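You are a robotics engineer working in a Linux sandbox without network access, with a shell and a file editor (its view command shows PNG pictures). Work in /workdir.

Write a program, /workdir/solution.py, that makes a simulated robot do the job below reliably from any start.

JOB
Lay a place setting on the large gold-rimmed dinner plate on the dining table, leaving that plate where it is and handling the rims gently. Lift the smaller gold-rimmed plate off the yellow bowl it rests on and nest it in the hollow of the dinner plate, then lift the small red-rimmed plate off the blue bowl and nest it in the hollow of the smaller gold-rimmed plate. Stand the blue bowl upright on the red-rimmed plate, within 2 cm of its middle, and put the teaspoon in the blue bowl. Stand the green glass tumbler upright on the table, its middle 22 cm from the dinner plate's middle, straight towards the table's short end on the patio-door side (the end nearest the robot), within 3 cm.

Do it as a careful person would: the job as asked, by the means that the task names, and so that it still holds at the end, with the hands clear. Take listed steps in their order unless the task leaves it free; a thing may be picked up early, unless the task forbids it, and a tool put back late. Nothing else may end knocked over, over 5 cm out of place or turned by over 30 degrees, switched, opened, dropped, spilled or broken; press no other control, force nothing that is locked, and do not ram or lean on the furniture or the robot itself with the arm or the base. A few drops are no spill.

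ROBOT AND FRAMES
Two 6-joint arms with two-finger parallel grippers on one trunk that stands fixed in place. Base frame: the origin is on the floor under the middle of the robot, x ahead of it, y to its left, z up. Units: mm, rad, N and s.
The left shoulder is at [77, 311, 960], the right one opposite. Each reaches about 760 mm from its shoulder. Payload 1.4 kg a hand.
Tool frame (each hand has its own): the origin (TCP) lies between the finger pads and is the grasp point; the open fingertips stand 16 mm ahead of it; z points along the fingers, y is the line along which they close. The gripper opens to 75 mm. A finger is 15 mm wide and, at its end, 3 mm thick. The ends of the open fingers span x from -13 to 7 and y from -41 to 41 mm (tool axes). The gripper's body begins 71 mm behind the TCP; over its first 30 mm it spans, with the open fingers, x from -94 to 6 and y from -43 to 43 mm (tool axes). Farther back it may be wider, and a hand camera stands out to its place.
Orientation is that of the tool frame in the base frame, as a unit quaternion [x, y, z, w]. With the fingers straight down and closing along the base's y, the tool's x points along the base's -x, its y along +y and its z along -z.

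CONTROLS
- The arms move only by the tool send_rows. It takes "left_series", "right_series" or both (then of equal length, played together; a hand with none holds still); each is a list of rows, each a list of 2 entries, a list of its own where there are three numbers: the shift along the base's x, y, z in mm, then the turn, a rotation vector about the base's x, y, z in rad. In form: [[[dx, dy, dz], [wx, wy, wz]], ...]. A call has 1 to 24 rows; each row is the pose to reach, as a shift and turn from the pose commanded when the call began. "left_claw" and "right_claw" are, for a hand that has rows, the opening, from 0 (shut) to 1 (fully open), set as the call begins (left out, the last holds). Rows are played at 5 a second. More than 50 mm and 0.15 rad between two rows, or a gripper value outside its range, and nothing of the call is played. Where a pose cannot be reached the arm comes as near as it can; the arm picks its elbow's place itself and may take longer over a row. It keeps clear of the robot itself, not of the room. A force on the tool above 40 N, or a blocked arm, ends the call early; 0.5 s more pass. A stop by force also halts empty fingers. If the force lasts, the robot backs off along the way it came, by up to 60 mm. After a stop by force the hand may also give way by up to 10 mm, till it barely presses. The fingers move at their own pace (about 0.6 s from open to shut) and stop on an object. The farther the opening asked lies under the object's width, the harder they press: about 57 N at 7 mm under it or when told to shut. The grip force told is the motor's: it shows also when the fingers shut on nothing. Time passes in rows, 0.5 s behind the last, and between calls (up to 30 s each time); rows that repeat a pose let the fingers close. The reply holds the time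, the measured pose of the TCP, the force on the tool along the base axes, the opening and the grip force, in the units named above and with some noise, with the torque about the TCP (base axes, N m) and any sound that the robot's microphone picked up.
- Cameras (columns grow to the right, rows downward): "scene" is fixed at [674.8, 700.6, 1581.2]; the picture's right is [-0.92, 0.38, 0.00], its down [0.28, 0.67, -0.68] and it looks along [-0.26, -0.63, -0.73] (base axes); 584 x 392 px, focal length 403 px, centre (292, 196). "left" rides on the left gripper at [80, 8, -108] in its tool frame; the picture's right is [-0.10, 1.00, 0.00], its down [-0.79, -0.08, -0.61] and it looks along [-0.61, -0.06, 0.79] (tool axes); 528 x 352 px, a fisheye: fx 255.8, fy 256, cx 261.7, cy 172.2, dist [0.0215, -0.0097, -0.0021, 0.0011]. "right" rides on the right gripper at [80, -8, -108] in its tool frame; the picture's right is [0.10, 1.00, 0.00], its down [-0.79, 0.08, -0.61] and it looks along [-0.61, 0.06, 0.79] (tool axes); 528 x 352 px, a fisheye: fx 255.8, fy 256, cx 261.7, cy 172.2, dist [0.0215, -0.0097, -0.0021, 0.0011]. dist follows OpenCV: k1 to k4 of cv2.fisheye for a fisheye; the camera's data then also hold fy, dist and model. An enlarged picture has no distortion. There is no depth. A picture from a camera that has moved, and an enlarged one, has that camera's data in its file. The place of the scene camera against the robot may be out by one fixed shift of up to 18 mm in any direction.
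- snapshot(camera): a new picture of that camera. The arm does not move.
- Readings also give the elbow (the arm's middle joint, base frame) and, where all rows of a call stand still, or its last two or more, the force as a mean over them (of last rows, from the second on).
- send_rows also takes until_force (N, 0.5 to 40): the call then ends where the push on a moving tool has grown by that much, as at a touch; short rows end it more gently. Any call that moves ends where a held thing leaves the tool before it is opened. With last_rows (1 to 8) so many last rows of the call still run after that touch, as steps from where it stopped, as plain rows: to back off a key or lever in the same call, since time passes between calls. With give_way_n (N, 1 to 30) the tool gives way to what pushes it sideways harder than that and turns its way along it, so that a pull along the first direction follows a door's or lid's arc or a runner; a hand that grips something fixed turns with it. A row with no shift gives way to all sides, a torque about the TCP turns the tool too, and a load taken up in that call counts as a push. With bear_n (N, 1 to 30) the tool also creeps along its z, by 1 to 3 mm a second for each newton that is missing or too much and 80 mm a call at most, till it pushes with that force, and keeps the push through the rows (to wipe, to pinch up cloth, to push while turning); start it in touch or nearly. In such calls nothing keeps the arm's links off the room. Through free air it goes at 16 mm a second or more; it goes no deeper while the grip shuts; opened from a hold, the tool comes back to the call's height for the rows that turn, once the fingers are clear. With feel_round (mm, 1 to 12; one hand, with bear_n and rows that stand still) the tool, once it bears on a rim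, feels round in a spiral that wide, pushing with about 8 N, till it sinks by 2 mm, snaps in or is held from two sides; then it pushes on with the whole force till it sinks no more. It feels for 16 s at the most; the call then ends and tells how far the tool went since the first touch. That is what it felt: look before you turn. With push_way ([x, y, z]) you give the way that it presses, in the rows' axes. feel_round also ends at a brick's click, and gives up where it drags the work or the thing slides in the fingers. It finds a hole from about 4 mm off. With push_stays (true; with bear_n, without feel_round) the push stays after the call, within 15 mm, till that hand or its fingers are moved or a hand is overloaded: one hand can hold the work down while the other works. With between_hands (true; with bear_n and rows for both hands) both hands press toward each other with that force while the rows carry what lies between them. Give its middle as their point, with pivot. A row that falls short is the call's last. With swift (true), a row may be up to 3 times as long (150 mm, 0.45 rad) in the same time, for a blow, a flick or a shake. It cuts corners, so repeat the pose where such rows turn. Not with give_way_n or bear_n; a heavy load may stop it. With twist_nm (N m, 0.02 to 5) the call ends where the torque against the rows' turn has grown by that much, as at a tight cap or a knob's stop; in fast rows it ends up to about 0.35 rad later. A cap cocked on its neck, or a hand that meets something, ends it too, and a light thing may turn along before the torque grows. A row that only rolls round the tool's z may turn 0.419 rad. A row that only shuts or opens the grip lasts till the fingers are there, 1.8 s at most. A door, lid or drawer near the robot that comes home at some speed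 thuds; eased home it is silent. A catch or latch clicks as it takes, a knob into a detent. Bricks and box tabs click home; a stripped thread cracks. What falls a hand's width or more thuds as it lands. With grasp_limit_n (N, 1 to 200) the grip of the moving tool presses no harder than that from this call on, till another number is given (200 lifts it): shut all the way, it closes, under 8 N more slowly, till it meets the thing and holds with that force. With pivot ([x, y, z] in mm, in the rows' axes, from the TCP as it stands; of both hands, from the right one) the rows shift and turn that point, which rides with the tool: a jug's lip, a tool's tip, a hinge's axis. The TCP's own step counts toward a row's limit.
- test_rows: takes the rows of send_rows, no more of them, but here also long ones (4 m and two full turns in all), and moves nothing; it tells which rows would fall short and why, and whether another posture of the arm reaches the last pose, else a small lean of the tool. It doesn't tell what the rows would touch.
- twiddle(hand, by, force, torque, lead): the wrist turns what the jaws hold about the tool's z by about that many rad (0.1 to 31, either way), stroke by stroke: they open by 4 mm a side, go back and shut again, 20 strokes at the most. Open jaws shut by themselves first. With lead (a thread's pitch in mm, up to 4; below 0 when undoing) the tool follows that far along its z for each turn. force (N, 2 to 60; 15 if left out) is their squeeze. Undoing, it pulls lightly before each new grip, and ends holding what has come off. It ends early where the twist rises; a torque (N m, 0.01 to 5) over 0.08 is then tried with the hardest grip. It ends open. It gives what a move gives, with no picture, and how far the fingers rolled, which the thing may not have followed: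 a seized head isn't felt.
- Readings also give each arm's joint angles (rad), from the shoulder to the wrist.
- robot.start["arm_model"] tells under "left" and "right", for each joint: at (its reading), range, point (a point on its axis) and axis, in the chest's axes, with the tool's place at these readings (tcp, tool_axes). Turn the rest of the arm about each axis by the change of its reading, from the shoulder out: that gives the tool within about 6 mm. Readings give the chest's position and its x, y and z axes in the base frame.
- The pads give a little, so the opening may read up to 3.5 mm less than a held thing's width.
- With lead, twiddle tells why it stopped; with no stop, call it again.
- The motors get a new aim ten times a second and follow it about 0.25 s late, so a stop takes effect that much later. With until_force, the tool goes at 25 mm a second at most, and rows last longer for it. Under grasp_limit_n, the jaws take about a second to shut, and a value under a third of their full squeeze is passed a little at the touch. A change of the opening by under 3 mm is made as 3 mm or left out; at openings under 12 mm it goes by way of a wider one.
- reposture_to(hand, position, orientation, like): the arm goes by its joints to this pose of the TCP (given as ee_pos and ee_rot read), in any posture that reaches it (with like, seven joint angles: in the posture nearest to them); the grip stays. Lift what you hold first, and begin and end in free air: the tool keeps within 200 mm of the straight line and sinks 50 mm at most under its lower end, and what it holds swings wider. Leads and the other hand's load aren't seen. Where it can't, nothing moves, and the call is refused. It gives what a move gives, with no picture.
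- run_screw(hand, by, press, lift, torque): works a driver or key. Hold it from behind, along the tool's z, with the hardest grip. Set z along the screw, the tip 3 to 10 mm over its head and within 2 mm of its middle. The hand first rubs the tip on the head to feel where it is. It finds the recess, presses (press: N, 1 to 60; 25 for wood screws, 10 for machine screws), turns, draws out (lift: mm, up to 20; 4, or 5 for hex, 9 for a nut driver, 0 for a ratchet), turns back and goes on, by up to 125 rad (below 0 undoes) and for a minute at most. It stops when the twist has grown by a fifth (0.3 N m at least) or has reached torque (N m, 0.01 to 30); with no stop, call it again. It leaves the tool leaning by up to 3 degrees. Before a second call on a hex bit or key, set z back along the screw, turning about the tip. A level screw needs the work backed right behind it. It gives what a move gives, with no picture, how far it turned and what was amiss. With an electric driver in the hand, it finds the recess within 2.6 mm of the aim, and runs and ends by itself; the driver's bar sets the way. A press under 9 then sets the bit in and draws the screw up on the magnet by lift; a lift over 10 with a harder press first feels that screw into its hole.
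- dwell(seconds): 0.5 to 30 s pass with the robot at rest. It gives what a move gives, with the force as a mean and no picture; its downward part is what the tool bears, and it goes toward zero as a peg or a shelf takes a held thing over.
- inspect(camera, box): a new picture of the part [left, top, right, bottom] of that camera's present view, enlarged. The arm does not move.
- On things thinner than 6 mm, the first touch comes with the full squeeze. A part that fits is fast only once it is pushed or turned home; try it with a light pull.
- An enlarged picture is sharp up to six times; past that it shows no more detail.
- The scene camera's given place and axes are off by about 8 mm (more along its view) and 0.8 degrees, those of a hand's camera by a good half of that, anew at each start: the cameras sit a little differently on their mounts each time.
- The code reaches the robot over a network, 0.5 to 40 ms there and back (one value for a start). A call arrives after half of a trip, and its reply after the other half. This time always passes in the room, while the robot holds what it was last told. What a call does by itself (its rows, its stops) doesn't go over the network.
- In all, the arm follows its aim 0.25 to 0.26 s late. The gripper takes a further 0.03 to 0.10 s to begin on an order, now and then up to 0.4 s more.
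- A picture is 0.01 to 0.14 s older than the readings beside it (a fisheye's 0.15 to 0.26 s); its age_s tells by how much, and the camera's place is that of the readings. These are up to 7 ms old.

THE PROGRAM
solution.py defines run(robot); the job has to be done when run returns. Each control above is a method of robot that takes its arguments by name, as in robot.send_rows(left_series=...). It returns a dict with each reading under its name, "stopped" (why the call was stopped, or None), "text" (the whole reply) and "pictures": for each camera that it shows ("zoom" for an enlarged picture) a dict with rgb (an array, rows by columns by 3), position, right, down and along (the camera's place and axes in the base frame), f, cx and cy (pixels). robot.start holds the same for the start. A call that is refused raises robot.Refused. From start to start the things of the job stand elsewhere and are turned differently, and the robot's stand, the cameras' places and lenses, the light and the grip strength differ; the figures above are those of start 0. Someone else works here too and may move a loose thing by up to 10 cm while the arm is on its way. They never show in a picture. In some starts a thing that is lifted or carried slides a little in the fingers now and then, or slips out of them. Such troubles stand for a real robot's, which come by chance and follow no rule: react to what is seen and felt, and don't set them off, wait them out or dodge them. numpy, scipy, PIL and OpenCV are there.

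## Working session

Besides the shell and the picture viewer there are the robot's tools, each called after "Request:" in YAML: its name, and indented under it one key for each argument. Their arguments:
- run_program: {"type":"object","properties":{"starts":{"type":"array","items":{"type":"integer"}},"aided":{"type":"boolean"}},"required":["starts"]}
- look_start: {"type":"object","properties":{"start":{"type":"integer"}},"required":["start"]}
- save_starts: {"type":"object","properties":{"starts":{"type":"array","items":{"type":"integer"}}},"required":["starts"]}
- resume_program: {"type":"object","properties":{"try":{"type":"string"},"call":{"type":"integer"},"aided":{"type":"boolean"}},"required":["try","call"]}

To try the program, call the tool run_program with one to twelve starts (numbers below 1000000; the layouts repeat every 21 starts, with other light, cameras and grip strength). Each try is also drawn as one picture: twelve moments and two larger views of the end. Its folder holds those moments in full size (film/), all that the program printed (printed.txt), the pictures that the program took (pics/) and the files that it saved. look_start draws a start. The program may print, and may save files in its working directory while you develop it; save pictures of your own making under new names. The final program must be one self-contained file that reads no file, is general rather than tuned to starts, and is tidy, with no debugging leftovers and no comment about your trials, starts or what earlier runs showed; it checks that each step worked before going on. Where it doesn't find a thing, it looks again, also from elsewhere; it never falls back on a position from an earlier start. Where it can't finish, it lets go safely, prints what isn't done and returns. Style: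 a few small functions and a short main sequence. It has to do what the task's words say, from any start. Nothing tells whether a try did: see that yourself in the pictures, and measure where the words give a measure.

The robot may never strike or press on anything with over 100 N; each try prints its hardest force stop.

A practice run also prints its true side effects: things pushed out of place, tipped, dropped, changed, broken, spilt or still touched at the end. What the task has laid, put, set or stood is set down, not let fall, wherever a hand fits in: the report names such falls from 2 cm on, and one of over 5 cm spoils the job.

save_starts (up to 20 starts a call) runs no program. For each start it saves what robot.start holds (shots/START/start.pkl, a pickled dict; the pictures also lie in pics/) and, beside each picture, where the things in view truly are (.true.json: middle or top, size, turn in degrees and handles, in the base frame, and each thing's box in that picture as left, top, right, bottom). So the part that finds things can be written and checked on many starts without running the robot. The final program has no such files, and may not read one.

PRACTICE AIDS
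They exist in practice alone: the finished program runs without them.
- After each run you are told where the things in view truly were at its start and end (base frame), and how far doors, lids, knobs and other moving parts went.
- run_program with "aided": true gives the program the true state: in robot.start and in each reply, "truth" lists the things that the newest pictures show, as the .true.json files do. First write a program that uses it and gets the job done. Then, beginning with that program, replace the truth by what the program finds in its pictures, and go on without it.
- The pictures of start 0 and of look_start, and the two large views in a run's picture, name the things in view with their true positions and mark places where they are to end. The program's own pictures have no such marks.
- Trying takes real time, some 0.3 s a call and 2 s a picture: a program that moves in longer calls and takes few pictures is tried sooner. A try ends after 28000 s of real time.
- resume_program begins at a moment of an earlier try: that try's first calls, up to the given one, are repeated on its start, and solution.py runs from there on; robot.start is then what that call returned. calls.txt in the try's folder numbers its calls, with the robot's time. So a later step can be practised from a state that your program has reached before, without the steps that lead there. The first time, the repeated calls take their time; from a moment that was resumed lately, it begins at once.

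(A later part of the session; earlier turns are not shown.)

```bash
cd /workdir && cat dev/p5_task.py dev/dbg.py; cat dev/d.sh dev/ed.py
```

```text
# ---------------------------------------------------------------- planning

# start and rest: the thing's poses where it is taken and let go. grip: the tool's pose in the thing's axes.
Plan = namedtuple("Plan", "cost hand start grip rest height", defaults=[None] * 5)


def hold(tip, rot):
    """The pose of the tool that has its fingertips at this point."""
    return Pose(tip - rot @ TIP, rot)


def pitched(pose, pitch, about):
    """The tool's pose turned about a point till the fingers point so many degrees below level."""
    return pose.turned_about(about, unit(np.cross(UP, pose.axis)) * np.radians(pitch + 90 - tilt_of(pose.axis)))


def all_round(pose, step=10):
    return [pose @ Pose(rot=turn(np.radians(heading) * UP)) for heading in range(0, 360, step)]


def rim_grips(dish, slope, depth, inset=1):
    """Grips that pinch a wall of this slope."""
    tip = np.array([inset - dish.radius, 0, dish.height - 2]) + (depth - 1) * attitude(0, slope)[:, 2]
    return [(hold(tip, attitude(0, slope, roll)) @ Pose([4, 0, 0]), 0) for roll in (-90, 90)]


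def grips_for(table, thing):
    """Grips for a thing, each with a cost."""
    if thing is GLASS:
        return [(Pose([0, 0, 58], attitude(0, pitch)), abs(pitch - 70) / 5) for pitch in range(40, 101, 10)]
    if thing is SPOON:
        return [(hold([14, 0, 7 * abs(np.cos(np.radians(pitch)))], attitude(heading, pitch)), (pitch - 90) ** 2 / 80)
                for heading in (0, 180) for pitch in range(50, 121, 10)]
    if thing is BOWL:
        return rim_grips(BOWL, 72, 20, inset=4)
    if table.raised(thing):
        return rim_grips(thing, RIM_SLOPE, 24 if thing is DESSERT else 15)
    under = [Pose([17 - thing.radius, 0, 3], attitude(0, pitch, roll)) for pitch in (22, 27, 32) for roll in (-90, 90)]
    return [(hold(p.pos + STEPS[thing].opening / 2 * np.abs(p.rot[:, 1]), p.rot), 0) for p in under]


def run_in(table, thing, grasp):
    """The pose from which the hand takes a last look, and the one from which it slides onto the thing."""
    if thing in PLATES and table.raised(thing):
        return grasp.backed(45).moved(65 * UP), grasp.backed(38)
    if thing in PLATES:
        return grasp.backed(45).moved(65 * UP), grasp.moved(8 * UP - 30 * grasp.heading)
    ahead = {BOWL: 38, SPOON: 22, GLASS: 65}[thing]
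    return grasp.backed(ahead + 25), grasp.backed(ahead)


def rests_for(thing, place):
    """Poses, each with a cost, in which the thing may be let go at a place."""
    if thing is not SPOON:
        return [(pose, 0) for pose in all_round(Pose(place))]
    rests = []
    for roll in (0, -20, 20, -40, 40):
        leaning = Pose([21, 0, abs(roll) / 12], turn([0, np.radians(39), 0]) @ turn([np.radians(roll), 0, 0]))
        rests += [(pose @ leaning @ Pose([-60, 0, 0]), roll ** 2 / 150) for pose in all_round(Pose(place))]
    return rests


def landing(thing, rest, grip):
    """The tool's pose as the thing touches down. A plate lands far side first, which keeps the hand off the table."""
    tool = rest @ grip
    return pitched(tool, 25, rest.pos + 0.6 * thing.radius * tool.heading) if thing in PLATES else tool


def at_height(pose, height):
    return Pose([*pose.pos[:2], height], pose.rot)


def carry_cost(table, hand, thing, grip, start, rest, height):
    """The risk of carrying a thing at a height from above one pose to above another."""
    if thing is SPOON:
        outline = np.linspace([-60, 0, 0], [60, 0, 0], 5)
    else:
        outline = np.vstack([circle(thing.radius, 0.8 * thing.height, 16), circle(0.7 * thing.radius, 0, 12)])
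    poses = [at_height(start.towards(rest, part), height) for part in np.linspace(0, 1, 9)]
    balls = np.vstack([np.c_[pose(outline), np.zeros(len(outline))] for pose in poses])
    return crowding(table.gaps(balls, [thing])) + max(table.risk(hand, pose @ grip, 5, [thing]) for pose in poses)


def plan_carry(table, hand, thing, place, holds):
    """The best of the holds (cost, pose of the thing, grip), with a rest at the place and a low, safe way there."""
    near, pairs, rests = [thing] if thing is GLASS else [thing, *PLATES], [], {}
    for cost, start, grip in holds:
        if grip not in rests:
            rests[grip] = [(extra + table.risk(hand, landing(thing, rest, grip), STEPS[thing].opening, near), rest)
                           for rest, extra in rests_for(thing, place)]
        pairs += [(cost + more + 3 * np.linalg.norm(start.step_to(rest)[1]), start, grip, rest)
                  for more, rest in rests[grip] if more < BARRED]
    best = Plan(BARRED)
    for cost, start, grip, rest in sorted(pairs, key=lambda pair: pair[0])[:40]:
        for rise in (30, 50, 70, 90, 110):
            if cost + rise / 10 < best.cost:
                height = max(start.pos[2], rest.pos[2]) + rise
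                more = rise / 10 + carry_cost(table, hand, thing, grip, start, rest, height)
                best = min(best, Plan(cost + more, hand, start, grip, rest, height), key=lambda plan: plan.cost)
    return best


def plan_move(table, thing, place):
    """Chooses the hand, the grip and the way to take a thing from where it is to a place."""
    pose, plans = table.where[thing], []
    near = [thing, {DESSERT: YELLOW, SIDE: BOWL}.get(thing)] if table.raised(thing) else [thing, *PLATES]
    starts = [pose] if thing is SPOON else all_round(pose)
    for hand in table.hands:
        holds, crossing = [], max(0, -hand.outward * pose.pos[1]) / 30
        for (grip, cost), start in itertools.product(grips_for(table, thing), starts):
            poses = start @ grip, *run_in(table, thing, start @ grip)
            holds.append((cost + crossing + max(table.risk(hand, p, STEPS[thing].opening, near) for p in poses), start, grip))
        plans.append(plan_carry(table, hand, thing, place, [h for h in holds if h[0] < BARRED]))
    best = min(plans, key=lambda plan: plan.cost)
    if best.cost >= BARRED:
        raise Setback(f"there is no room to move the {thing.name}")
    return best


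# ---------------------------------------------------------------- taking and setting down

def tr(table, tag, thing, hand):  # DBG
    key = {DESSERT: 'dessert', SIDE: 'side', BOWL: 'blue', SPOON: 'spoon', GLASS: 'tumbler'}[thing]  # DBG
    t = [np.int64([*t['centre'], t['tilt'], t['yaw']]) for t in table.robot.snapshot(camera='scene')['truth'] if key in t['name']] if 'truth' in table.robot.start else ''  # DBG
    dbg(tag, key, *t, 'tip', hand.pose(TIP), 'pitch', tilt_of(hand.pose.axis) - 90, 'w', hand.width, 'F', hand.force)  # DBG


def place_for(table, thing):
    step = STEPS[thing]
    return table.where[step.base].pos + step.offset


def approach(table, thing):
    """Brings an open hand right before the thing, starting anew if the thing is moved meanwhile; gives the plan."""
    for _ in range(4):
        table.look_over()
        table.locate(STEPS[thing].base)
        pose = table.locate(thing)
        plan = plan_move(table, thing, place_for(table, thing))
        hand, (viewpoint, before) = plan.hand, run_in(table, thing, plan.start @ plan.grip)
        dbg('PLAN', thing.name, hand.side, plan.cost, [(round(np.degrees(np.arctan2(q.axis[1], q.axis[0]))), round(tilt_of(q.axis) - 90)) for q in (plan.start @ plan.grip, plan.rest @ plan.grip)], plan.height)
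        for extra in (0, 30, 60):
            table.travel(hand, viewpoint.moved(extra * UP))
            seen = table.sight(hand, thing)
            if seen:
                break
        if seen or stays(table, thing, pose, hidden=False):
            hand.go(before, within=2, opening=STEPS[thing].opening)
            if stays(table, thing, pose, hidden=True):
                return plan
            hand.glide(viewpoint)
        table.park(hand)
    raise Setback(f"the {thing.name} is not where it was seen")


def stays(table, thing, pose, hidden):
    """Whether the scene camera sees a thing still at a pose; hidden is the answer if it does not see it at all."""
    now = table.spot(thing, pose, 25) or table.spot(thing, pose, 130)
    return apart(now.pos, pose.pos) < 8 if now else hidden


def take(table, thing, plan):
    hand, grasp = plan.hand, plan.start @ plan.grip
    if thing is SPOON:
        hand.go(grasp.moved(9 * UP), within=2, pace=6)
        hand.sink(28)
    elif thing in PLATES and not table.raised(thing):
        hand.sink(20)
        hand.glide(at_height(grasp, min(grasp.pos[2], hand.pose.pos[2]) - 4), pace=4)
    else:
        hand.glide(grasp, pace=6)
        if np.linalg.norm(hand.pose.pos - grasp.pos) > 8:
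            raise Setback(f"the fingers did not get round the {thing.name}")
    tr(table, 'at', thing, hand)  # DBG
    hand.grip(0, grasp_limit_n=STEPS[thing].squeeze)
    tr(table, 'shut', thing, hand)  # DBG
    check_hold(hand, thing)


def check_hold(hand, thing):
    if not hand.holding:
        raise Setback(f"the {thing.name} is not in the fingers")


def grip_now(table, hand, thing, grip):
    """The grip as it has become, seen by the scene camera where that is possible."""
    check_hold(hand, thing)
    expected = hand.pose @ grip.inverse()
    seen = thing.ring and table.spot(thing, expected, 45, rise=20)
    if not seen:
        return grip
    dbg('held', expected, seen, 'tip', Pose(seen.pos, turn_between(expected.axis, seen.axis) @ expected.rot).inverse()(hand.pose(TIP)) + [thing.radius, 0, -thing.height])
    return Pose(seen.pos, turn_between(expected.axis, seen.axis) @ expected.rot).inverse() @ hand.pose


def carry(table, thing, plan):
    """Lifts the gripped thing and brings it over its place, following that if it is moved; gives the last plan."""
    hand, base = plan.hand, STEPS[thing].base
    hand.go(at_height(plan.start, plan.height) @ plan.grip, within=5, pace=12)
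    tr(table, 'lift', thing, hand)  # DBG
    for _ in range(3):
        plan = plan._replace(grip=grip_now(table, hand, thing, plan.grip))
        hand.go(at_height(plan.start, plan.height) @ plan.grip, within=6)
        hand.go(at_height(plan.rest, plan.height) @ plan.grip, within=6)
        tr(table, 'over', thing, hand)  # DBG
        if stays(table, base, table.where[base], hidden=True):
            return plan
        holds = [(0, at_height(plan.rest, plan.height - 30), plan.grip)]
        plan = plan_carry(table, hand, thing, place_for(table, thing), holds)
        if plan.cost >= BARRED:
            break
    raise Setback(f"the {base.name} has been moved")


def lay_plate(table, plate, plan):
    """Lands the plate's far side, lowers the near side on the opened finger, and draws the finger out."""
    hand, grip = plan.hand, grip_now(table, plan.hand, plate, plan.grip)
    hand.go(landing(plate, plan.rest, grip).moved(16 * UP), pace=12)
    tr(table, 'low', plate, hand)  # DBG
    grip = grip_now(table, hand, plate, grip)
    hand.land(landing(plate, plan.rest, grip))
    tr(table, 'touch', plate, hand)  # DBG
    hand.grip(13)
    tr(table, 'open', plate, hand)  # DBG
    ahead = hand.pose.heading
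    flat = pitched(plan.rest @ grip, 29, plan.rest.pos - plate.radius * ahead + (plate.height - 2) * UP).moved(2 * UP)
    hand.glide(flat, pace=3)
    tr(table, 'flat', plate, hand)  # DBG
    hand.glide(flat.moved(-34 * ahead + 10 * UP), pace=4)
    tr(table, 'out', plate, hand)  # DBG
    hand.glide(hand.pose.moved(-10 * ahead + 60 * UP))


def set_down(table, thing, plan):
    """Lowers the bowl, the spoon or the tumbler to its rest and lets go."""
    hand, grip = plan.hand, grip_now(table, plan.hand, thing, plan.grip)
    if thing is SPOON:
        table.sight(hand, BOWL)
    hand.go((plan.rest @ grip).moved(24 * UP), pace=12)
    grip = grip_now(table, hand, thing, grip)
    tr(table, 'low', thing, hand)  # DBG
    if thing is BOWL:
        hand.land(plan.rest @ grip)
    else:
        hand.sink(24 if thing is SPOON else 48)
    tr(table, 'touch', thing, hand)  # DBG
    hand.grip(STEPS[thing].opening)
    tr(table, 'open', thing, hand)  # DBG
    hand.glide(hand.pose.moved(75 * UP) if thing is SPOON else hand.pose.backed(75), pace=8)
    tr(table, 'out', thing, hand)  # DBG


def let_go(table):
    """Sets down whatever a hand still holds, right where it is, and takes the hands away."""
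    for hand in table.hands:
        if hand.holding:
            hand.sink(hand.pose.pos[2] - TABLE)
        if hand.shut:
            hand.grip(min(hand.width + 20, FULL_OPENING))
        if hand.pose.pos[2] < TABLE + 160:
            hand.glide(hand.pose.backed(40), pace=8)
            hand.glide(hand.pose.moved(60 * UP))
        table.park(hand)


# ---------------------------------------------------------------- the job

def in_place(table, thing):
    """Looks whether a thing is where the job wants it."""
    if thing is SPOON:
        table.locate(BOWL)
        return not table.spot(SPOON, table.where[SPOON], 130)
    pose = table.locate(thing)
    if thing is not SIDE:
        table.glance(STEPS[thing].base)
    place = place_for(table, thing)
    dbg('RESULT', thing.name, pose.pos - place, tilt_of(pose.axis))
    return apart(pose.pos, place) < (22 if thing is GLASS else 15) and abs(pose.pos[2] - place[2]) < 8 and tilt_of(pose.axis) < 4


def put_in_place(table, thing):
    for _ in range(4):
        try:
            plan = approach(table, thing)
            take(table, thing, plan)
            plan = carry(table, thing, plan)
            (lay_plate if thing in PLATES else set_down)(table, thing, plan)
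            table.park(plan.hand)
        except Setback as setback:
            print(f"Setback with the {thing.name}: {setback}")
            dbg('SETBACK', setback)
            let_go(table)
        if in_place(table, thing):
            return
    raise Setback(f"the {thing.name} would not go to its place")


def run(robot):
    table, to_do = Table(robot), list(STEPS)
    try:
        table.survey()
        while to_do:
            put_in_place(table, to_do[0])
            to_do.pop(0)
        print("The place is laid.")
    except (Setback, robot.Refused) as setback:
        print(f"Giving up, as {setback}. Not in place: {', '.join(thing.name for thing in to_do)}.")
        let_go(table)
np.set_printoptions(precision=1, suppress=True, linewidth=200)
_lines = []
def dbg(*a, level=1):
    def f(x):
        if isinstance(x, Pose): return '%s/%s' % (x.pos, np.degrees(np.arcsin(np.clip(x.axis[:2], -1, 1))))
        if isinstance(x, (float, np.floating)): return '%.2f' % x
        return str(x)
    _lines.append('%3d %s%s' % (len(_log), '    ' * (level - 1), ' '.join(map(f, a))))
_log = []
_run = run
def run(robot):
    import pickle
    log = _log; log.append(('start', {}, robot.start))
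    class Proxy:
        start, Refused = robot.start, robot.Refused
        def __getattr__(self, name):
            def call(**kw):
                r = getattr(robot, name)(**kw); log.append((name, kw, r))
                extra = [l for l in r['text'].split('\n') if name == 'send_rows' and not l.startswith(('clock', 'left_', 'right_', 'chest', 'left joints', 'right joints'))]
                if extra or r['stopped']: dbg('!!', r['stopped'], extra)
                return r
            return call
    try:
        _run(Proxy())
    finally:
        pickle.dump(log, open('log.pkl', 'wb')); open('dbg.txt', 'w').write('\n'.join(_lines) + '\n')
#!/bin/bash
# d.sh run from to [level]
awk -v a=${2:-0} -v b=${3:-9999} '$1>=a && $1<=b' /workdir/runs/$1/dbg.txt | { case ${4:-1} in 1) grep -v '^....    ';; l) grep -v '^....    [ f]';; 2) grep -v '^....        ';; *) cat;; esac; } | tr -s ' ' | cut -c1-190
import glob
def rep(old,new,count=1):
    hits=[f for f in sorted(glob.glob('/workdir/dev/p[0-5]*.py')) if old in open(f).read()]
    assert len(hits)==1,(hits,old)
    s=open(hits[0]).read(); assert count==0 or s.count(old)==count,(s.count(old),old)
    open(hits[0],'w').write(s.replace(old,new))
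def between(a,b,new):
    hits=[f for f in sorted(glob.glob('/workdir/dev/p[0-5]*.py')) if a in open(f).read()]
    assert len(hits)==1,(hits,a)
    s=open(hits[0]).read(); assert s.count(a)==1,a
    i=s.index(a); j=s.index(b,i+1) if b else len(s)
    open(hits[0],'w').write(s[:i]+new+s[j:])
```

View /workdir/start0/pics/000_scene.png

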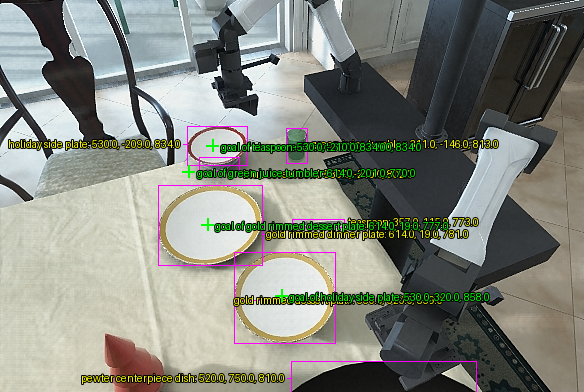

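```bash
cd /workdir && ls runs | tail -30; cat dev/trace.py dev/lag.py dev/show.py; cat dev/t12.py; cat dev/data.py
```

```text
003_start2
004_start2
005_start1
005_start12
005_start14
005_start4
005_start5
005_start7
006_start2
007_start2
008_start0
008_start13
008_start4
009_start0
009_start11
009_start17
009_start20
009_start5
009_start8
010_start20
import sys,pickle,numpy as np
log=pickle.load(open(f'runs/{sys.argv[1]}/log.pkl','rb')); last={}
a,b=(int(sys.argv[2]),int(sys.argv[3])) if len(sys.argv)>3 else (1,9999)
for i,(n,k,r) in enumerate(log):
    o=[]
    for t in r.get('truth') or []:
        if 'centre' not in t: continue
        v=[int(x) for x in (*t['centre'],t.get('tilt',0),t['yaw'])]; nm=t['name'].split()[-2][:6] if ' ' in t['name'] else 'spoon'
        if nm in last and max(abs(x-y) for x,y in zip(v[:4],last[nm][:4]))>1: o.append(f'{nm} {v}'); last[nm]=v
        last.setdefault(nm,v)
    if o and a<=i<=b: print(i,'; '.join(o))
from data import *
log=pickle.load(open(f'runs/{sys.argv[1]}/log.pkl','rb')); side=sys.argv[2]; a,b=int(sys.argv[3]),int(sys.argv[4])
st=log[0][2]; ch=Chain(st,side)
rd=lambda r:Pose(r[side+'_ee_pos'],Rotation.from_quat(r[side+'_ee_rot']).as_matrix())
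cmd=rd(st); q0=ch.inverse(cmd); c0=q0
np.set_printoptions(precision=2,formatter={'float':lambda x:'%6.2f'%x})
for i,(n,k,r) in enumerate(log):
    if n=='send_rows' and side+'_series' in k:
        s=k[side+'_series'][-1]; cmd=cmd.moved(*s); q=ch.inverse(rd(r)); c=ch.inverse(cmd)
        if a<=i<=b: print(i,'dq',np.degrees(q-q0),'lag',np.degrees(c-q),(cmd.pos-rd(r).pos).round().astype(int))
        q0=q
import sys,pickle,cv2,numpy as np
log=pickle.load(open(f'runs/{sys.argv[1]}/log.pkl','rb')); ims=[]
for a in sys.argv[2:]:
    i=int(a)
    while not log[i][2]['pictures']: i-=1
    v=list(log[i][2]['pictures'].values())[0]['rgb'][:,:,::-1]
    k=min(528/v.shape[1],352/v.shape[0]); v=cv2.resize(v,None,fx=k,fy=k,interpolation=cv2.INTER_AREA)
    im=np.zeros((352,528,3),np.uint8); im[:v.shape[0],:v.shape[1]]=v; cv2.putText(im,str(i),(5,25),0,.8,(0,0,255),2); ims.append(im)
n=3 if len(ims)!=4 and len(ims)>2 else min(2,len(ims))
while len(ims)%n: ims.append(ims[0]*0)
cv2.imwrite('dev/a.png',np.vstack([np.hstack(ims[j:j+n]) for j in range(0,len(ims),n)]))
from data import *
class Fake:
    def __init__(s,i): s.start=pickle.load(open(f'shots/{i}/start.pkl','rb'))
N={DINNER:'gold rimmed dinner plate',DESSERT:'gold rimmed dessert plate',SIDE:'holiday side plate',BOWL:'blue cereal bowl',YELLOW:'yellow latte bowl',SPOON:'teaspoon',GLASS:'green juice tumbler'}
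def one(i):
    t0=time.time()
    tb=Table(Fake(i)); T=truth(i)
    for th,n in N.items(): tb.where[th]=Pose([*T[n]['centre'][:2],T[n]['foot_top_z'][0]],turn(np.radians(T[n]['yaw'])*UP))
    tb.where[PLATTER]=find_platter([View(tb.robot.start['pictures'][c]) for c in('scene','left')])
    o='%12s'%(tb.where[PLATTER].pos-tb.where[YELLOW].pos-[-10,430,0])[:2]
    for th in STEPS:
        place=place_for(tb,th)
        try: p=plan_move(tb,th,place)
        except Setback: p=Plan(BARRED)
        hd=lambda q:'%4.0f/%2.0f'%(np.degrees(np.arctan2(q.axis[1],q.axis[0])),tilt_of(q.axis)-90)
        o+=' |%3.0f '%p.cost+(p.hand.side[0]+hd(p.start@p.grip)+hd(p.rest@p.grip)+'%4.0f'%(p.height-770) if p.hand else ' '*19)
        tb.where[th]=Pose(place)
    return '%2d'%i+o+' %.0fs'%(time.time()-t0)
if __name__=='__main__':
    import multiprocessing as mp
    with mp.Pool() as P: print('\n'.join(P.map(one,range(21))))
import sys; sys.path.insert(0,'/workdir/dev')
from sol import *
import pickle,json,time,glob
np.set_printoptions(precision=1,suppress=True,linewidth=200)
def truth(i):
    T={}
    for j in (i%21,i%21+21):
      for c in('scene','left','right'):
        try:
          for t in json.load(open(f'/workdir/shots/{j}/pics/000_{c}.true.json'))['things']: T[t['name']]=t
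        except FileNotFoundError: pass
    return T
def grid(ims,n,path='/workdir/dev/a.png'):
    ims=[np.clip(np.nan_to_num(i),0,255).astype(np.uint8) for i in ims]
    ims=[i[:,:,::-1] if i.ndim==3 else cv2.cvtColor(i,cv2.COLOR_GRAY2BGR) for i in ims]
    while len(ims)%n: ims.append(ims[0]*0)
    cv2.imwrite(path,np.vstack([np.hstack(ims[j:j+n]) for j in range(0,len(ims),n)]))
```

```bash
cd /workdir && sed -i "s/'left joints', 'right joints'))\]/'left joints', 'right joints', 'stops so far'))]/" dev/dbg.py; dev/d.sh 009_start20 30 75 3 | grep -v "stops so far'\]$" | grep -v find; python3 dev/lag.py 009_start20 left 40 62; cd dev; python3 t12.py 2>&1 | tail -3; cd ..; python3 dev/t12.py
```

```text
 30 learn right miss [ 0.2 0.9 -0. ] [-0.3 -0. ] seen 0.90 sd [1.2 0.8 1.1] chi 0.27
 30 errors [7.6 1.2 2. ] [ 0.1 0. -0.1 -0.6 -1. -0.1]
 38 PLAN smaller gold-rimmed plate left 3.01 [(-10, 18), (-10, 18)] 880.70
 41 learn left miss [ 5.1 -9.6 -3.4] [0.9 0.8] seen 0.63 sd [2.8 3. 2. ] chi 8.52
 41 errors [-7. 8.6 -4. ] [-0.2 -0.7 -1.1 -2.4 -0.3 -3.1]
 42 go [1.3 0.8 1.4] [-0.2 -0.6 0.3] [ 0.6 -0.7 2.9] 19.80
 43 go [ 0.3 -1.4 1.2] [-0.2 0.2 -0.2] [-1.6 -1.1 -0.9] 19.80
 45 go [-2.8 -0.2 -1.5] [ 0.2 0.5 -0.2] [ 0. -1.7 4.2] 19.80
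 46 at dessert [ 580 220 859 0 -180] tip [517.9 246. 859.8] pitch 17.42 w 19.80 F [ 0. -1.7 4.2]
 48 shut dessert [ 582 226 862 4 -178] tip [519. 247.6 859.1] pitch 17.56 w 2.90 F [-1. 0.7 2.6]
 49 go [ 8. -2. 18.9] [-1.3 -3.6 -0.1] [ 4.2 0.3 -7.2] 2.90
 50 go [ 7.7 -3.2 16.1] [-0.5 -3.9 -0.4] [-2.2 0.3 -4.6] 2.90
 51 go [ 4.4 0.5 12.7] [-0.1 -3. 0.7] [-3.8 -0.1 1.6] 2.90
 52 go [1.7 1.6 5.3] [-0.1 -1.3 0.1] [-1.2 1.7 -3. ] 2.90
 53 lift dessert [ 576 224 879 5 -178] tip [513.3 244.1 882.5] pitch 19.25 w 2.90 F [-1.2 1.7 -3. ]
 54 held [588.4 226.7 873.3]/[ 1.3 -0.1] [585.8 231.2 870.1]/[2.1 4.2] tip [26.1 -0.8 -5.9]
 55 go [ 2. -0.4 4.2] [ 0.1 -0.6 -0.2] [-2.5 1.6 -1.4] 2.90
 56 !! stopped in row 7 (left hand): the held thing left the tool; the commanded pose is now the measured one ['stopped in row 7 (left hand): the held thing left the tool; the commanded pose
 56 SETBACK stopped in row 7 (left hand): the held thing left the tool; the commanded pose is now the measured one
 67 RESULT smaller gold-rimmed plate [ 92.7 121.2 9.6] 14.09
 74 PLAN smaller gold-rimmed plate right 7.99 [(26, 33), (10, 22)] 833.96
41 dq [  1.00  20.04   2.37 -22.64   0.69   0.09] lag [  0.29   0.99   0.21  -1.30   0.15   0.25] [-1  2 -2]
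42 dq [  0.17   1.07   0.00  -1.84  -0.40   0.14] lag [  0.19   0.28  -0.23  -0.24  -0.10  -0.07] [1 1 0]
44 dq [  0.65   6.24  -9.39   2.69   0.72  -0.07] lag [  0.20   0.52   0.01  -0.02   0.32   0.26] [-1  1 -4]
46 dq [  0.22   0.29  -0.23   0.08  -0.03   1.01] lag [ -0.02   0.26  -0.19   0.25   0.35  -0.80] [ 0 -1 -3]
48 dq [ -0.42  -8.25   1.58  10.92  -0.15  -0.69] lag [ -0.07  -1.46  -0.28  -1.88   0.65  -0.54] [ 7 -4 18]
49 dq [  0.24  -1.07  -0.17   1.38   0.21  -0.87] lag [  0.20  -1.12  -1.51  -5.68   0.70   0.14] [19 -5 38]
50 dq [  0.07   0.21  -0.38  -0.79   1.17   0.31] lag [ -0.27  -0.73  -1.55  -7.77  -0.37   0.93] [20 -6 45]
51 dq [ -0.49   0.07  -0.25  -1.56  -1.22   0.02] lag [ -0.00  -0.98  -1.43  -8.45  -0.62   1.16] [19 -3 49]
54 dq [ -1.42   0.80  -0.59  -0.89  -2.90   3.65] lag [  0.01  -0.53  -1.74  -8.16  -0.50   1.38] [19 -4 47]
55 dq [-16.15   5.45 -14.11   0.23 -15.81  -4.36] lag [-18.41  20.57 -43.54  27.21 -17.17  -8.08] [  17 -197   -4]
56 dq [ -0.03   0.04  -0.01   0.17  -0.08  -0.05] lag [-18.46  21.11 -44.26  27.78 -17.23  -8.50] [  17 -199   -6]
57 dq [  0.12 -20.97  -9.27  30.34   0.14  -0.13] lag [-18.54  29.25 -44.98  19.15 -17.48  -8.04] [  17 -199    4]
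58 dq [ 13.62  -6.13  -8.20  30.10   7.01 -26.51] lag [-22.85  25.47 -35.31  15.70 -18.40 -15.78] [  19 -196    3]
59 dq [ 19.78  -8.08 -12.84  43.65   9.89 -38.05] lag [-32.51  16.23 -18.56   8.66 -17.41 -29.65] [  16 -197    2]
60 dq [ 12.61  -5.77  -7.65  27.60   6.43 -24.20] lag [-43.15  10.07  -9.29   3.37 -15.09 -42.49] [  16 -198    0]
61 dq [  0.01  -3.11  16.39   0.29   0.00  -0.46] lag [-45.82  10.82  -8.26  -0.82  -6.16 -46.93] [  15 -197   -4]
    raise self._value
FileNotFoundError: [Errno 2] No such file or directory: 'shots/3/start.pkl'
 0 [  0. -10.] |  3 l -20/18 -20/18 111 | 14 l -60/18 -30/18 106 |  8 r  20/72  20/72  63 | 57 l -21/70 -57/51 128 |  5 r  34/60  30/60  30 2s
 1 [  0. -10.] |  3 l -20/18 -20/18 111 |  6 r  30/18  30/18 106 |  5 r  30/72  30/72  63 | 35 l  51/70 -72/64 127 |  3 r  47/70  50/70  30 2s
 2 [-10. -10.] |  3 l  10/18  10/18 111 |  5 r -30/18 -30/18 106 |  5 r   0/72   0/72  63 | 26 l -80/80 -60/41 145 |  3 r  45/70  40/70  30 2s
 3 [-10.   0.] |  4 l  20/18  10/18 111 | 15 l -50/18 -50/18 106 |  5 r   0/72   0/72  63 | 20 l -78/90-100/51 125 |  3 r  67/70  70/70  30 3s
 4 [-20.   0.] |  5 l  10/18 -30/18 111 | 14 r -50/18 -30/18 106 |  5 r -10/72 -10/72  63 | 38 r 112/80  70/41 125 |  4 r  73/70  70/70  30 3s
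 5   [60.  0.] |  4 l -30/18 -40/18 111 |  6 r  60/18  70/18 106 |  5 r  30/72  30/72  63 | 15 l -81/90  40/51 125 |  7 r  29/70  30/70  50 3s
 6 [-40.   0.] |  6 l  20/18   0/18 111 |  7 r -40/18 -30/18 106 |  5 r  30/72  30/72  63 | 14 l  66/90  -0/51 125 |  3 r  16/70  20/70  30 3s
 7 [  0. -30.] |  3 l -10/18 -10/18 111 |  7 r  20/18  20/18 126 |  5 r  20/72  20/72  63 | 27 l  25/80 -10/41 145 |  5 r -40/60 -40/60  30 1s
 8 [-30.   0.] |  3 l -20/18 -20/18 111 | 17 l -80/18 -40/18 106 |  5 r  10/72  10/72  63 | 32 l  57/80  -0/41 125 |  3 r  38/70  40/70  30 2s
 9 [ 10. -10.] |  3 l -20/18 -20/18 111 |  6 r  40/18  30/18 106 | 24 r  20/72  20/72  43 | 18 l -60/90 -50/51 145 |  5 r  48/60  50/60  30 3s
10 [  0. -10.] |  3 l  10/18  10/18 111 |  7 r  20/18  20/18 126 |  5 r  20/72  20/72  63 | 20 r 119/80  60/61 125 |  3 r  19/70  20/70  30 3s
11 [ 30. -80.] |  9 l  40/18 -50/18 111 | 16 l -60/18 -50/18 106 |  5 r -10/72 -10/72  63 | 14 l  83/90  10/51 125 |  3 r  54/70  50/70  30 2s
12     [0. 0.] |  3 l  10/18  10/18 111 |  7 r  40/18  40/18 126 |  5 r  30/72  30/72  63 | 12 l  -6/90  10/51 125 |  3 r -49/70 -50/70  30 2s
13 [-30. -10.] |  5 l  20/18 -10/18 111 | 11 r  40/18  40/18 106 |  5 r  20/72  20/72  63 | 38 l -72/60   3/71 127 |  3 r  34/70  30/70  30 2s
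14   [10. 10.] |  3 l  20/18  20/18 111 |  5 r  30/18  30/18 106 |  5 r  20/72  20/72  63 | 26 l   3/90  20/51 125 |  4 r  74/70  60/70  30 2s
15   [70. 50.] |  4 l  30/18  20/18 111 |  7 r  40/18  40/18 126 |  5 r  40/72  40/72  63 | 38 l  34/70  40/71 125 |  3 r  69/70  70/70  30 2s
16[ 150. -130.] |  5 l  20/18 -10/18 111 |  5 r  30/18  30/18 106 |  5 r  10/72  10/72  63 | 16 l -85/80  -0/61 145 |  3 r  60/70  60/70  30 3s
17 [-10.  30.] |  3 l -30/18 -30/18 111 |  8 r  30/18  20/18 126 |  5 r  10/72  10/72  63 | 56 l  -1/70 -57/51 128 |  3 r -50/70 -50/70  30 2s
18 [-10.   0.] |  3 l -20/18 -20/18 111 |  6 r  50/18  30/18 106 |  5 r  10/72  10/72  63 | 15 l 102/90  20/51 125 |  3 r  63/70  60/70  30 2s
19 [-10. -10.] |  3 l -20/18 -20/18 111 |  8 r  40/18  20/18 126 |  5 r  30/72  30/72  63 | 11 l  29/90  30/51 125 |  3 r  74/70  70/70  30 2s
20[-100. -100.] |  3 l   0/18   0/18 111 |  6 r  40/18  20/18 106 |  5 r  10/72  10/72  63 | 68 l  64/70 -57/51 128 |  3 r  -4/70   0/70  30 2s
```

```bash
cd /workdir && dev/d.sh 009_start17 0 999 1 | grep -v "stops so far'\]$" | grep -E "PLAN|SETBACK|RESULT|!!|held"
```

```text
 38 PLAN smaller gold-rimmed plate left 3.15 [(-20, 18), (-20, 18)] 880.85
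 52 held [520.4 266.2 877.2]/[ 0.7 -0. ] [514.9 265.1 873.5]/[0. 1.3] tip [27.8 -1.3 -4.1]
 59 held [520.7 15.3 880.7]/[0.2 0. ] [521.3 12.6 877. ]/[ 0.4 -1.1] tip [26.2 1.3 -1.2]
 62 held [521.9 14.8 799.5]/[ 5.9 -2. ] [522.2 14.4 799.9]/[ 5.8 -2. ] tip [25.9 1.6 -1.5]
 78 RESULT smaller gold-rimmed plate [4.2 1.2 0.4] 0.04
 83 PLAN red-rimmed plate right 7.07 [(50, 18), (20, 18)] 876.69
 99 held [ 522.4 -266.2 871.1]/[1. 0.6] [ 523.8 -266.9 868.1]/[ 1.8 -0.2] tip [13.8 5.8 -3.4]
105 held [522.6 15.8 870.4]/[0.7 0.8] [521.5 15.5 868.3]/[1.4 1.4] tip [14.7 5.6 -2.3]
109 held [525.2 17.2 799.5]/[7.6 3. ] [524.1 18.4 799.8]/[7.6 3. ] tip [15.3 4.1 -2.5]
124 RESULT red-rimmed plate [ 0.3 0.4 -0.2] 0.01
129 PLAN blue bowl right 5.03 [(8, 72), (10, 72)] 832.89
142 held [ 521.2 -264. 830.5]/[0.3 0.4] [ 519.9 -263.2 831.4]/[-1. 1.4] tip [ 11.9 -5.9 -19.9]
147 held [520.6 18.9 831.8]/[ 0.6 -0.2] [521. 17.7 829.4]/[0.8 0.1] tip [ 11.5 -4.9 -17.8]
149 held [524.3 17.9 808.2]/[ 0.5 -0.4] [522.9 19. 808.8]/[ 0.4 -0.2] tip [ 12.7 -6.5 -18.4]
161 RESULT blue bowl [-3.6 -0.7 -0.9] 0.08
167 PLAN teaspoon left 56.26 [(-2, 70), (-57, 51)] 896.95
208 PLAN green tumbler right 3.00 [(0, 70), (0, 70)] 799.88
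258 RESULT green tumbler [ 4.6 -31.7 -1.3] 0.00
263 PLAN green tumbler right 3.00 [(10, 70), (10, 70)] 799.72
310 RESULT green tumbler [ -3.1 -23.8 -2.1] 0.02
315 PLAN green tumbler right 3.00 [(0, 70), (0, 70)] 799.83
359 RESULT green tumbler [ -3.5 -14.3 -2.7] 0.03
```

```bash
cd /workdir && dev/d.sh 009_start17 200 312 3 | grep -v "stops so far'\]$" | cut -c1-170; python3 dev/trace.py 009_start17 200 360
```

```text
202 find blue bowl [522.2 12.8 781.8]/[-0.1 0.1] 0.97
203 find teaspoon [456.8 139.2 770. ]/[0. 0.] 0.35
204 find green tumbler [ 326.4 -204.9 768.8]/[-0. 0.] 0.93
205 find yellow bowl [521. 271.2 766.1]/[-0. 0.1] 1.00
206 find blue bowl [522.2 13.1 781.5]/[-0.1 0.1] 0.96
207 find dinner plate [520.8 15.5 769.9]/[-0. -0.] 0.79
208 find green tumbler [ 326.3 -204.9 768.8]/[-0. 0.] 0.93
208 PLAN green tumbler right 3.00 [(0, 70), (0, 70)] 799.88
210 find green tumbler [ 328.5 -206.7 769.2]/[-0. 0.] 0.69
210 learn right miss [-2.1 1.8 -0.4] [-0. -0.] seen 0.69 sd [71.1 4.1 83.8] chi 0.42
210 errors [-5.3 -2.3 -1. ] [ 0.4 -0.7 0. 1.1 1. -1.6]
211 go [-1.3 0.5 0.6] [ 0.1 -0.1 -0.3] [-3.8 -0.2 0.2] 75.00
212 find green tumbler [ 326.3 -204.7 768.2]/[-0. 0.] 0.62
213 go [0.9 0.1 0.3] [ 0.1 -0.4 -0.1] [-0.7 1.3 2.6] 75.00
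214 at tumbler [ 334 -201 813 0 -100] tip [ 331.8 -205. 811.7] pitch 70.38 w 75.00 F [-0.7 1.3 2.6]
216 shut tumbler [ 334 -200 813 0 -100] tip [ 330.6 -204.6 810.3] pitch 70.49 w 55.20 F [-0.7 -0.4 2.8]
217 go [3.4 2. 2.3] [ 0.2 -1.1 0.2] [-1.8 0. -3.3] 54.90
218 lift tumbler [ 332 -201 843 1 -101] tip [ 329.1 -206.9 840.7] pitch 71.08 w 54.90 F [-1.8 0. -3.3]
219 go [-0.1 0.3 -0.5] [-0.1 -0.1 -0.1] [ 4.1 1.1 -2.8] 54.90
220 go [5.2 0.8 4.7] [ 0.2 -1.2 -0.3] [-10.4 -1.1 -1.5] 54.90
221 go [-0.3 -0.2 2.8] [0.2 0. 0.1] [-6.5 -0.3 -3.8] 54.90
222 over tumbler [ 530 -200 839 0 -101] tip [ 527.5 -204.4 840.4] pitch 69.96 w 54.90 F [-6.5 -0.3 -3.8]
223 find dinner plate None 0
224 find dinner plate [524.1 -17.4 809.2]/[1.5 1.4] 0.46
225 go [ 0. -0. 4.2] [ 0.1 -0.5 0.2] [-1.4 0.2 -3.8] 54.90
226 go [-1.6 0.2 4.8] [-0. -0.3 0.4] [ 3.8 1.4 -0.8] 54.90
227 over tumbler [ 535 -233 876 0 -101] tip [ 532. -237.6 877.7] pitch 70.28 w 54.90 F [ 3.8 1.4 -0.8]
228 find dinner plate None 0
229 find dinner plate None 0
230 go [-0.5 0.3 3. ] [-0. -0.3 0.4] [6. 0.5 0. ] 54.90
231 go [ 1.1 -1.1 2.5] [ 0.1 -0. -0.4] [11.2 1.5 -1.2] 54.90
232 low tumbler [ 532 -234 872 0 -101] tip [ 529.3 -236.2 874. ] pitch 70.03 w 54.90 F [11.2 1.5 -1.2]
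233 go [-0.5 -0.4 0.4] [-0.2 0.1 -0.4] [ 3.6 1.4 -0.3] 54.90
234 go [-0.3 -0.2 -0.7] [ 0. 0.2 -0.2] [ 1.6 0.3 -0.5] 54.90
235 go [ 0.8 0.4 -0.1] [ 0.1 0.1 -0.1] [ 0.1 -0.5 -0.8] 54.90
236 go [ 0.5 1.5 -2. ] [ 0.1 0.2 -0.1] [-0.6 -0.7 0.7] 54.90
237 go [-0.5 -0.4 -1.4] [-0.2 0.2 -0.1] [ 0.3 -0.2 0. ] 54.90
238 go [0.8 0.3 0.9] [ 0.3 -0. -0.2] [-3.1 0. -0.5] 54.90
239 go [-0.8 -0.9 -1.7] [-0.2 0.2 -0.3] [ 6.1 -0.7 0.9] 54.90
240 go [ 0.4 1.7 -0.5] [0.1 0.3 0.1] [ 0.9 0. -0.2] 54.90
241 go [-0.5 -0.6 -2. ] [0. 0.3 0. ] [-4.1 -0.8 -1. ] 54.90
242 go [ 1. 0.2 -0.7] [-0. 0.3 0.1] [ 0.6 0.5 -0.9] 54.90
243 go [ 0.2 0.9 -1.3] [-0.1 0.1 -0.1] [-11.1 -0.9 -2.2] 54.90
244 go [-0.3 -0.7 -2.5] [ 0. 0.3 -0.2] [ 0.2 -0.9 0.9] 54.90
245 touch tumbler [ 532 -233 828 1 -100] tip [ 529.7 -235.6 828.6] pitch 69.70 w 54.90 F [ 0.2 -0.9 0.9]
247 open tumbler [ 532 -233 813 0 -99] tip [ 529.6 -235.3 827.2] pitch 69.81 w 75.00 F [-0.1 -0.8 1. ]
248 go [0.1 0.3 3.1] [ 0.2 -0.5 -0.2] [-0.4 -0.3 -2.6] 75.00
249 out tumbler [ 532 -233 813 0 -99] tip [ 503.5 -235.9 894.3] pitch 70.27 w 75.00 F [-0.4 -0.3 -2.6]
252 find green tumbler [ 301.3 -229.7 768.2]/[-0. 0.] 0.00
253 find green tumbler [208.3 -96.2 768. ]/[-0. 0.] 0.26
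254 find green tumbler [ 524.6 -234.8 768.1]/[ 0. -0.] 0.70
255 find green tumbler [ 525.4 -236.3 768.6]/[-0. 0.] 0.90
256 find dinner plate None 0
257 find dinner plate [521. 14.8 770.6]/[ 0. -0.] 0.81
258 find dinner plate [520.8 15.5 769.9]/[-0. -0.] 0.80
258 RESULT green tumbler [ 4.6 -31.7 -1.3] 0.00
259 find green tumbler [ 525.5 -236.4 768.8]/[-0. 0.] 0.93
260 find yellow bowl [521.1 270.9 766.2]/[-0. 0.1] 1.00
261 find blue bowl [522.2 13. 781.6]/[-0.1 0.1] 0.96
262 find dinner plate [520.8 15.6 769.7]/[ 0. -0.1] 0.80
263 find green tumbler [ 525.5 -236.6 769.1]/[-0. 0.] 0.86
263 PLAN green tumbler right 3.00 [(10, 70), (10, 70)] 799.72
266 find green tumbler [ 531.7 -232.6 767.6]/[-0. 0.] 0.71
266 learn right miss [-6.2 -4. 1.5] [0. 0.] seen 0.71 sd [65. 16.8 77.3] chi 0.74
266 errors [-5.7 -1.8 -1.1] [ 0.1 -0.4 0.1 1.2 1.1 -1.6]
267 go [ 0.1 1. -0. ] [-0.1 0. 0.1] [-0.6 0.5 2.4] 75.00
268 find green tumbler [ 525.5 -236.6 768.6]/[-0. 0.] 0.45
269 go [-0.7 -0.1 -1.5] [-0. 0.3 -0.1] [-4.3 -1.4 0.7] 75.00
270 at tumbler [ 532 -233 813 0 -99] tip [ 532.6 -235.4 813.9] pitch 69.69 w 75.00 F [-4.3 -1.4 0.7]
272 shut tumbler [ 532 -233 813 0 -99] tip [ 533.9 -235.2 815. ] pitch 69.59 w 52.90 F [-1.3 -0.1 -0.4]
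273 go [4.4 1.1 7.9] [ 0.1 -1.3 -0. ] [-0.7 0.1 -3.6] 52.90
274 go [-0.3 0.3 -1. ] [-0. 0.1 -0. ] [10.8 1.2 -3. ] 52.90
275 lift tumbler [ 531 -233 841 0 -99] tip [ 532.1 -235.8 844. ] pitch 69.91 w 52.90 F [10.8 1.2 -3. ]
276 go [-1.2 -0.3 -1.3] [ 0.1 0.2 -0.1] [ 0.9 -0.4 -2. ] 52.90
277 go [-0.6 1.8 -0.9] [ 0. 0.4 -0. ] [-3.4 -1.2 -1.6] 52.90
278 over tumbler [ 526 -203 842 0 -99] tip [ 527.8 -205.1 844. ] pitch 69.61 w 52.90 F [-3.4 -1.2 -1.6]
279 find dinner plate None 0
280 find dinner plate [523.7 -16.9 810.2]/[2.4 1.2] 0.47
281 go [ 0.1 -0. 3. ] [ 0.1 -0.2 -0.2] [ 0.2 -1. -3.4] 52.90
282 go [ 0. -1.3 2.8] [-0. -0.5 0.1] [ 0.7 0.4 -3. ] 52.90
283 over tumbler [ 528 -230 878 1 -99] tip [ 529.9 -234.5 880.7] pitch 70.49 w 52.90 F [ 0.7 0.4 -3. ]
284 find dinner plate None 0
285 find dinner plate None 0
286 go [ 0.3 -0.7 -0.6] [-0. -0.5 0.1] [ 4.7 1.6 -0.8] 52.90
287 low tumbler [ 527 -231 875 1 -99] tip [ 529.6 -235.1 878.1] pitch 70.49 w 52.90 F [ 4.7 1.6 -0.8]
288 go [ 0.1 0. -2.1] [0.1 0. 0. ] [-1.1 -0.7 -1.9] 52.90
289 go [0.1 0.1 0.1] [0.1 0.1 0. ] [1.5 0.8 0.1] 52.90
290 go [ 0.1 -0.1 -0.7] [0.1 0.2 0. ] [-1.6 0.5 -0.3] 52.90
291 go [-0.4 -0. -2.6] [0.1 0.5 0. ] [0.1 0.6 1. ] 52.90
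292 go [ 0.3 0.3 -1.8] [0.1 0.3 0. ] [0.1 0.3 0.1] 52.90
293 go [-0.8 -0. -2.3] [0.1 0.5 0. ] [1.6 0.4 0.8] 52.90
294 go [-0.5 -0.3 -2.8] [0.1 0.6 0. ] [ 2.8 0.1 -0.2] 52.90
295 go [ 0.1 0.3 -1.5] [0.1 0.3 0. ] [-0.3 0.5 1.4] 52.90
296 go [-0.4 0.6 -2.6] [0.1 0.5 0.1] [2.7 0. 1.6] 52.90
297 go [-0.1 0.5 -1.2] [ 0.1 0.1 -0.2] [-2. 0.1 1.1] 52.90
298 go [-0.6 -0.5 -2.5] [-0.2 0.3 0.1] [ 0.4 -0.3 1.2] 52.90
299 go [ 0.4 0.1 -2.2] [-0.1 -0. 0.1] [ 0.4 0.2 -0.9] 52.90
300 touch tumbler [ 527 -231 830 1 -99] tip [ 529.3 -235.2 832.3] pitch 70.47 w 52.90 F [ 0.4 0.2 -0.9]
302 open tumbler [ 527 -230 813 0 -99] tip [ 527.7 -235.1 829.3] pitch 70.57 w 74.80 F [ 1. -0.3 1. ]
303 go [-0.6 0.1 1.8] [ 0.1 -0.5 -0.2] [ 0.1 -0.1 -2.9] 74.80
304 out tumbler [ 527 -230 813 0 -99] tip [ 503.7 -239.9 898.2] pitch 71.05 w 74.80 F [ 0.1 -0.1 -2.9]
307 find green tumbler [ 517.7 -228.4 767.8]/[-0. 0.] 0.62
308 find dinner plate [533.6 -20. 805.4]/[3.5 1.4] 0.31
309 find dinner plate [521. 14.8 770.7]/[-0. -0.] 0.81
310 find dinner plate [520.9 15.4 769.9]/[-0. -0.] 0.80
310 RESULT green tumbler [ -3.1 -23.8 -2.1] 0.02
311 find green tumbler [ 519.6 -233.5 768.4]/[-0. 0.] 0.90
312 find yellow bowl [521. 271.2 766. ]/[-0. 0.1] 1.00
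216 juice [332, -201, 843, 1, -101]
218 juice [336, -201, 845, 0, -101]
219 juice [524, -201, 837, 1, -100]
220 juice [530, -200, 839, 0, -101]
224 juice [529, -200, 876, 0, -101]
225 juice [535, -233, 876, 0, -101]
229 juice [533, -234, 872, 0, -101]
232 juice [533, -233, 869, 0, -100]
233 juice [532, -234, 866, 0, -100]
234 juice [531, -234, 861, 0, -100]
235 juice [532, -234, 859, 1, -100]
236 juice [533, -233, 855, 1, -100]
237 juice [531, -234, 848, 0, -100]
238 juice [533, -233, 847, 1, -100]
239 juice [531, -234, 841, 1, -100]
240 juice [532, -233, 839, 1, -100]
241 juice [531, -234, 834, 1, -100]
242 juice [531, -233, 831, 0, -100]
243 juice [532, -233, 828, 1, -100]
245 juice [532, -233, 813, 0, -99]
272 juice [525, -233, 832, 2, -99]
273 juice [530, -233, 841, 1, -99]
276 juice [526, -203, 842, 0, -99]
280 juice [525, -201, 878, 1, -99]
281 juice [528, -230, 878, 1, -99]
285 juice [527, -231, 875, 1, -99]
288 juice [528, -231, 868, 1, -99]
289 juice [528, -231, 865, 1, -99]
290 juice [528, -231, 863, 1, -99]
291 juice [527, -231, 858, 1, -99]
292 juice [529, -231, 854, 1, -99]
293 juice [528, -231, 851, 0, -99]
294 juice [528, -231, 846, 1, -99]
295 juice [528, -231, 842, 1, -99]
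296 juice [528, -232, 837, 1, -99]
297 juice [528, -230, 834, 1, -99]
298 juice [527, -231, 830, 1, -99]
300 juice [527, -230, 813, 0, -99]
324 juice [520, -230, 834, 2, -100]
325 juice [524, -230, 839, 1, -100]
328 juice [525, -200, 845, 0, -100]
331 juice [524, -199, 866, 1, -100]
332 juice [527, -220, 866, 0, -100]
336 juice [527, -221, 862, 0, -100]
338 juice [526, -221, 859, 0, -100]
339 juice [526, -221, 856, 0, -100]
340 juice [526, -221, 852, 0, -100]
341 juice [526, -221, 848, 0, -100]
342 juice [527, -221, 845, 0, -100]
343 juice [528, -221, 842, 0, -100]
344 juice [527, -221, 837, 0, -100]
345 juice [528, -221, 832, 0, -100]
346 juice [527, -221, 829, 0, -100]
347 juice [527, -221, 824, 0, -100]
348 juice [527, -221, 821, 0, -100]
349 juice [526, -221, 817, 0, -100]
351 juice [526, -221, 813, 0, -100]
```

```bash
cd /workdir && cat > dev/t20.py <<'E'
from data import *
log=pickle.load(open('runs/009_start17/log.pkl','rb'))
for i in (222,223,255,256,257):
    n,k,r=log[i]; print(i,n,k,[ (c,p['rgb'].shape) for c,p in r['pictures'].items()])
E
python3 dev/t20.py; python3 dev/show.py 009_start17 222 223 255 257
```

```text
222 inspect {'camera': 'scene', 'box': [264, 160, 399, 287]} [('zoom', (392, 584, 3))]
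223 inspect {'camera': 'scene', 'box': [217, 134, 446, 329]} [('zoom', (392, 584, 3))]
255 inspect {'camera': 'scene', 'box': [259, 156, 400, 288]} [('zoom', (392, 584, 3))]
256 inspect {'camera': 'scene', 'box': [210, 129, 450, 332]} [('zoom', (392, 584, 3))]
257 inspect {'camera': 'scene', 'box': [263, 160, 399, 287]} [('zoom', (392, 584, 3))]
```

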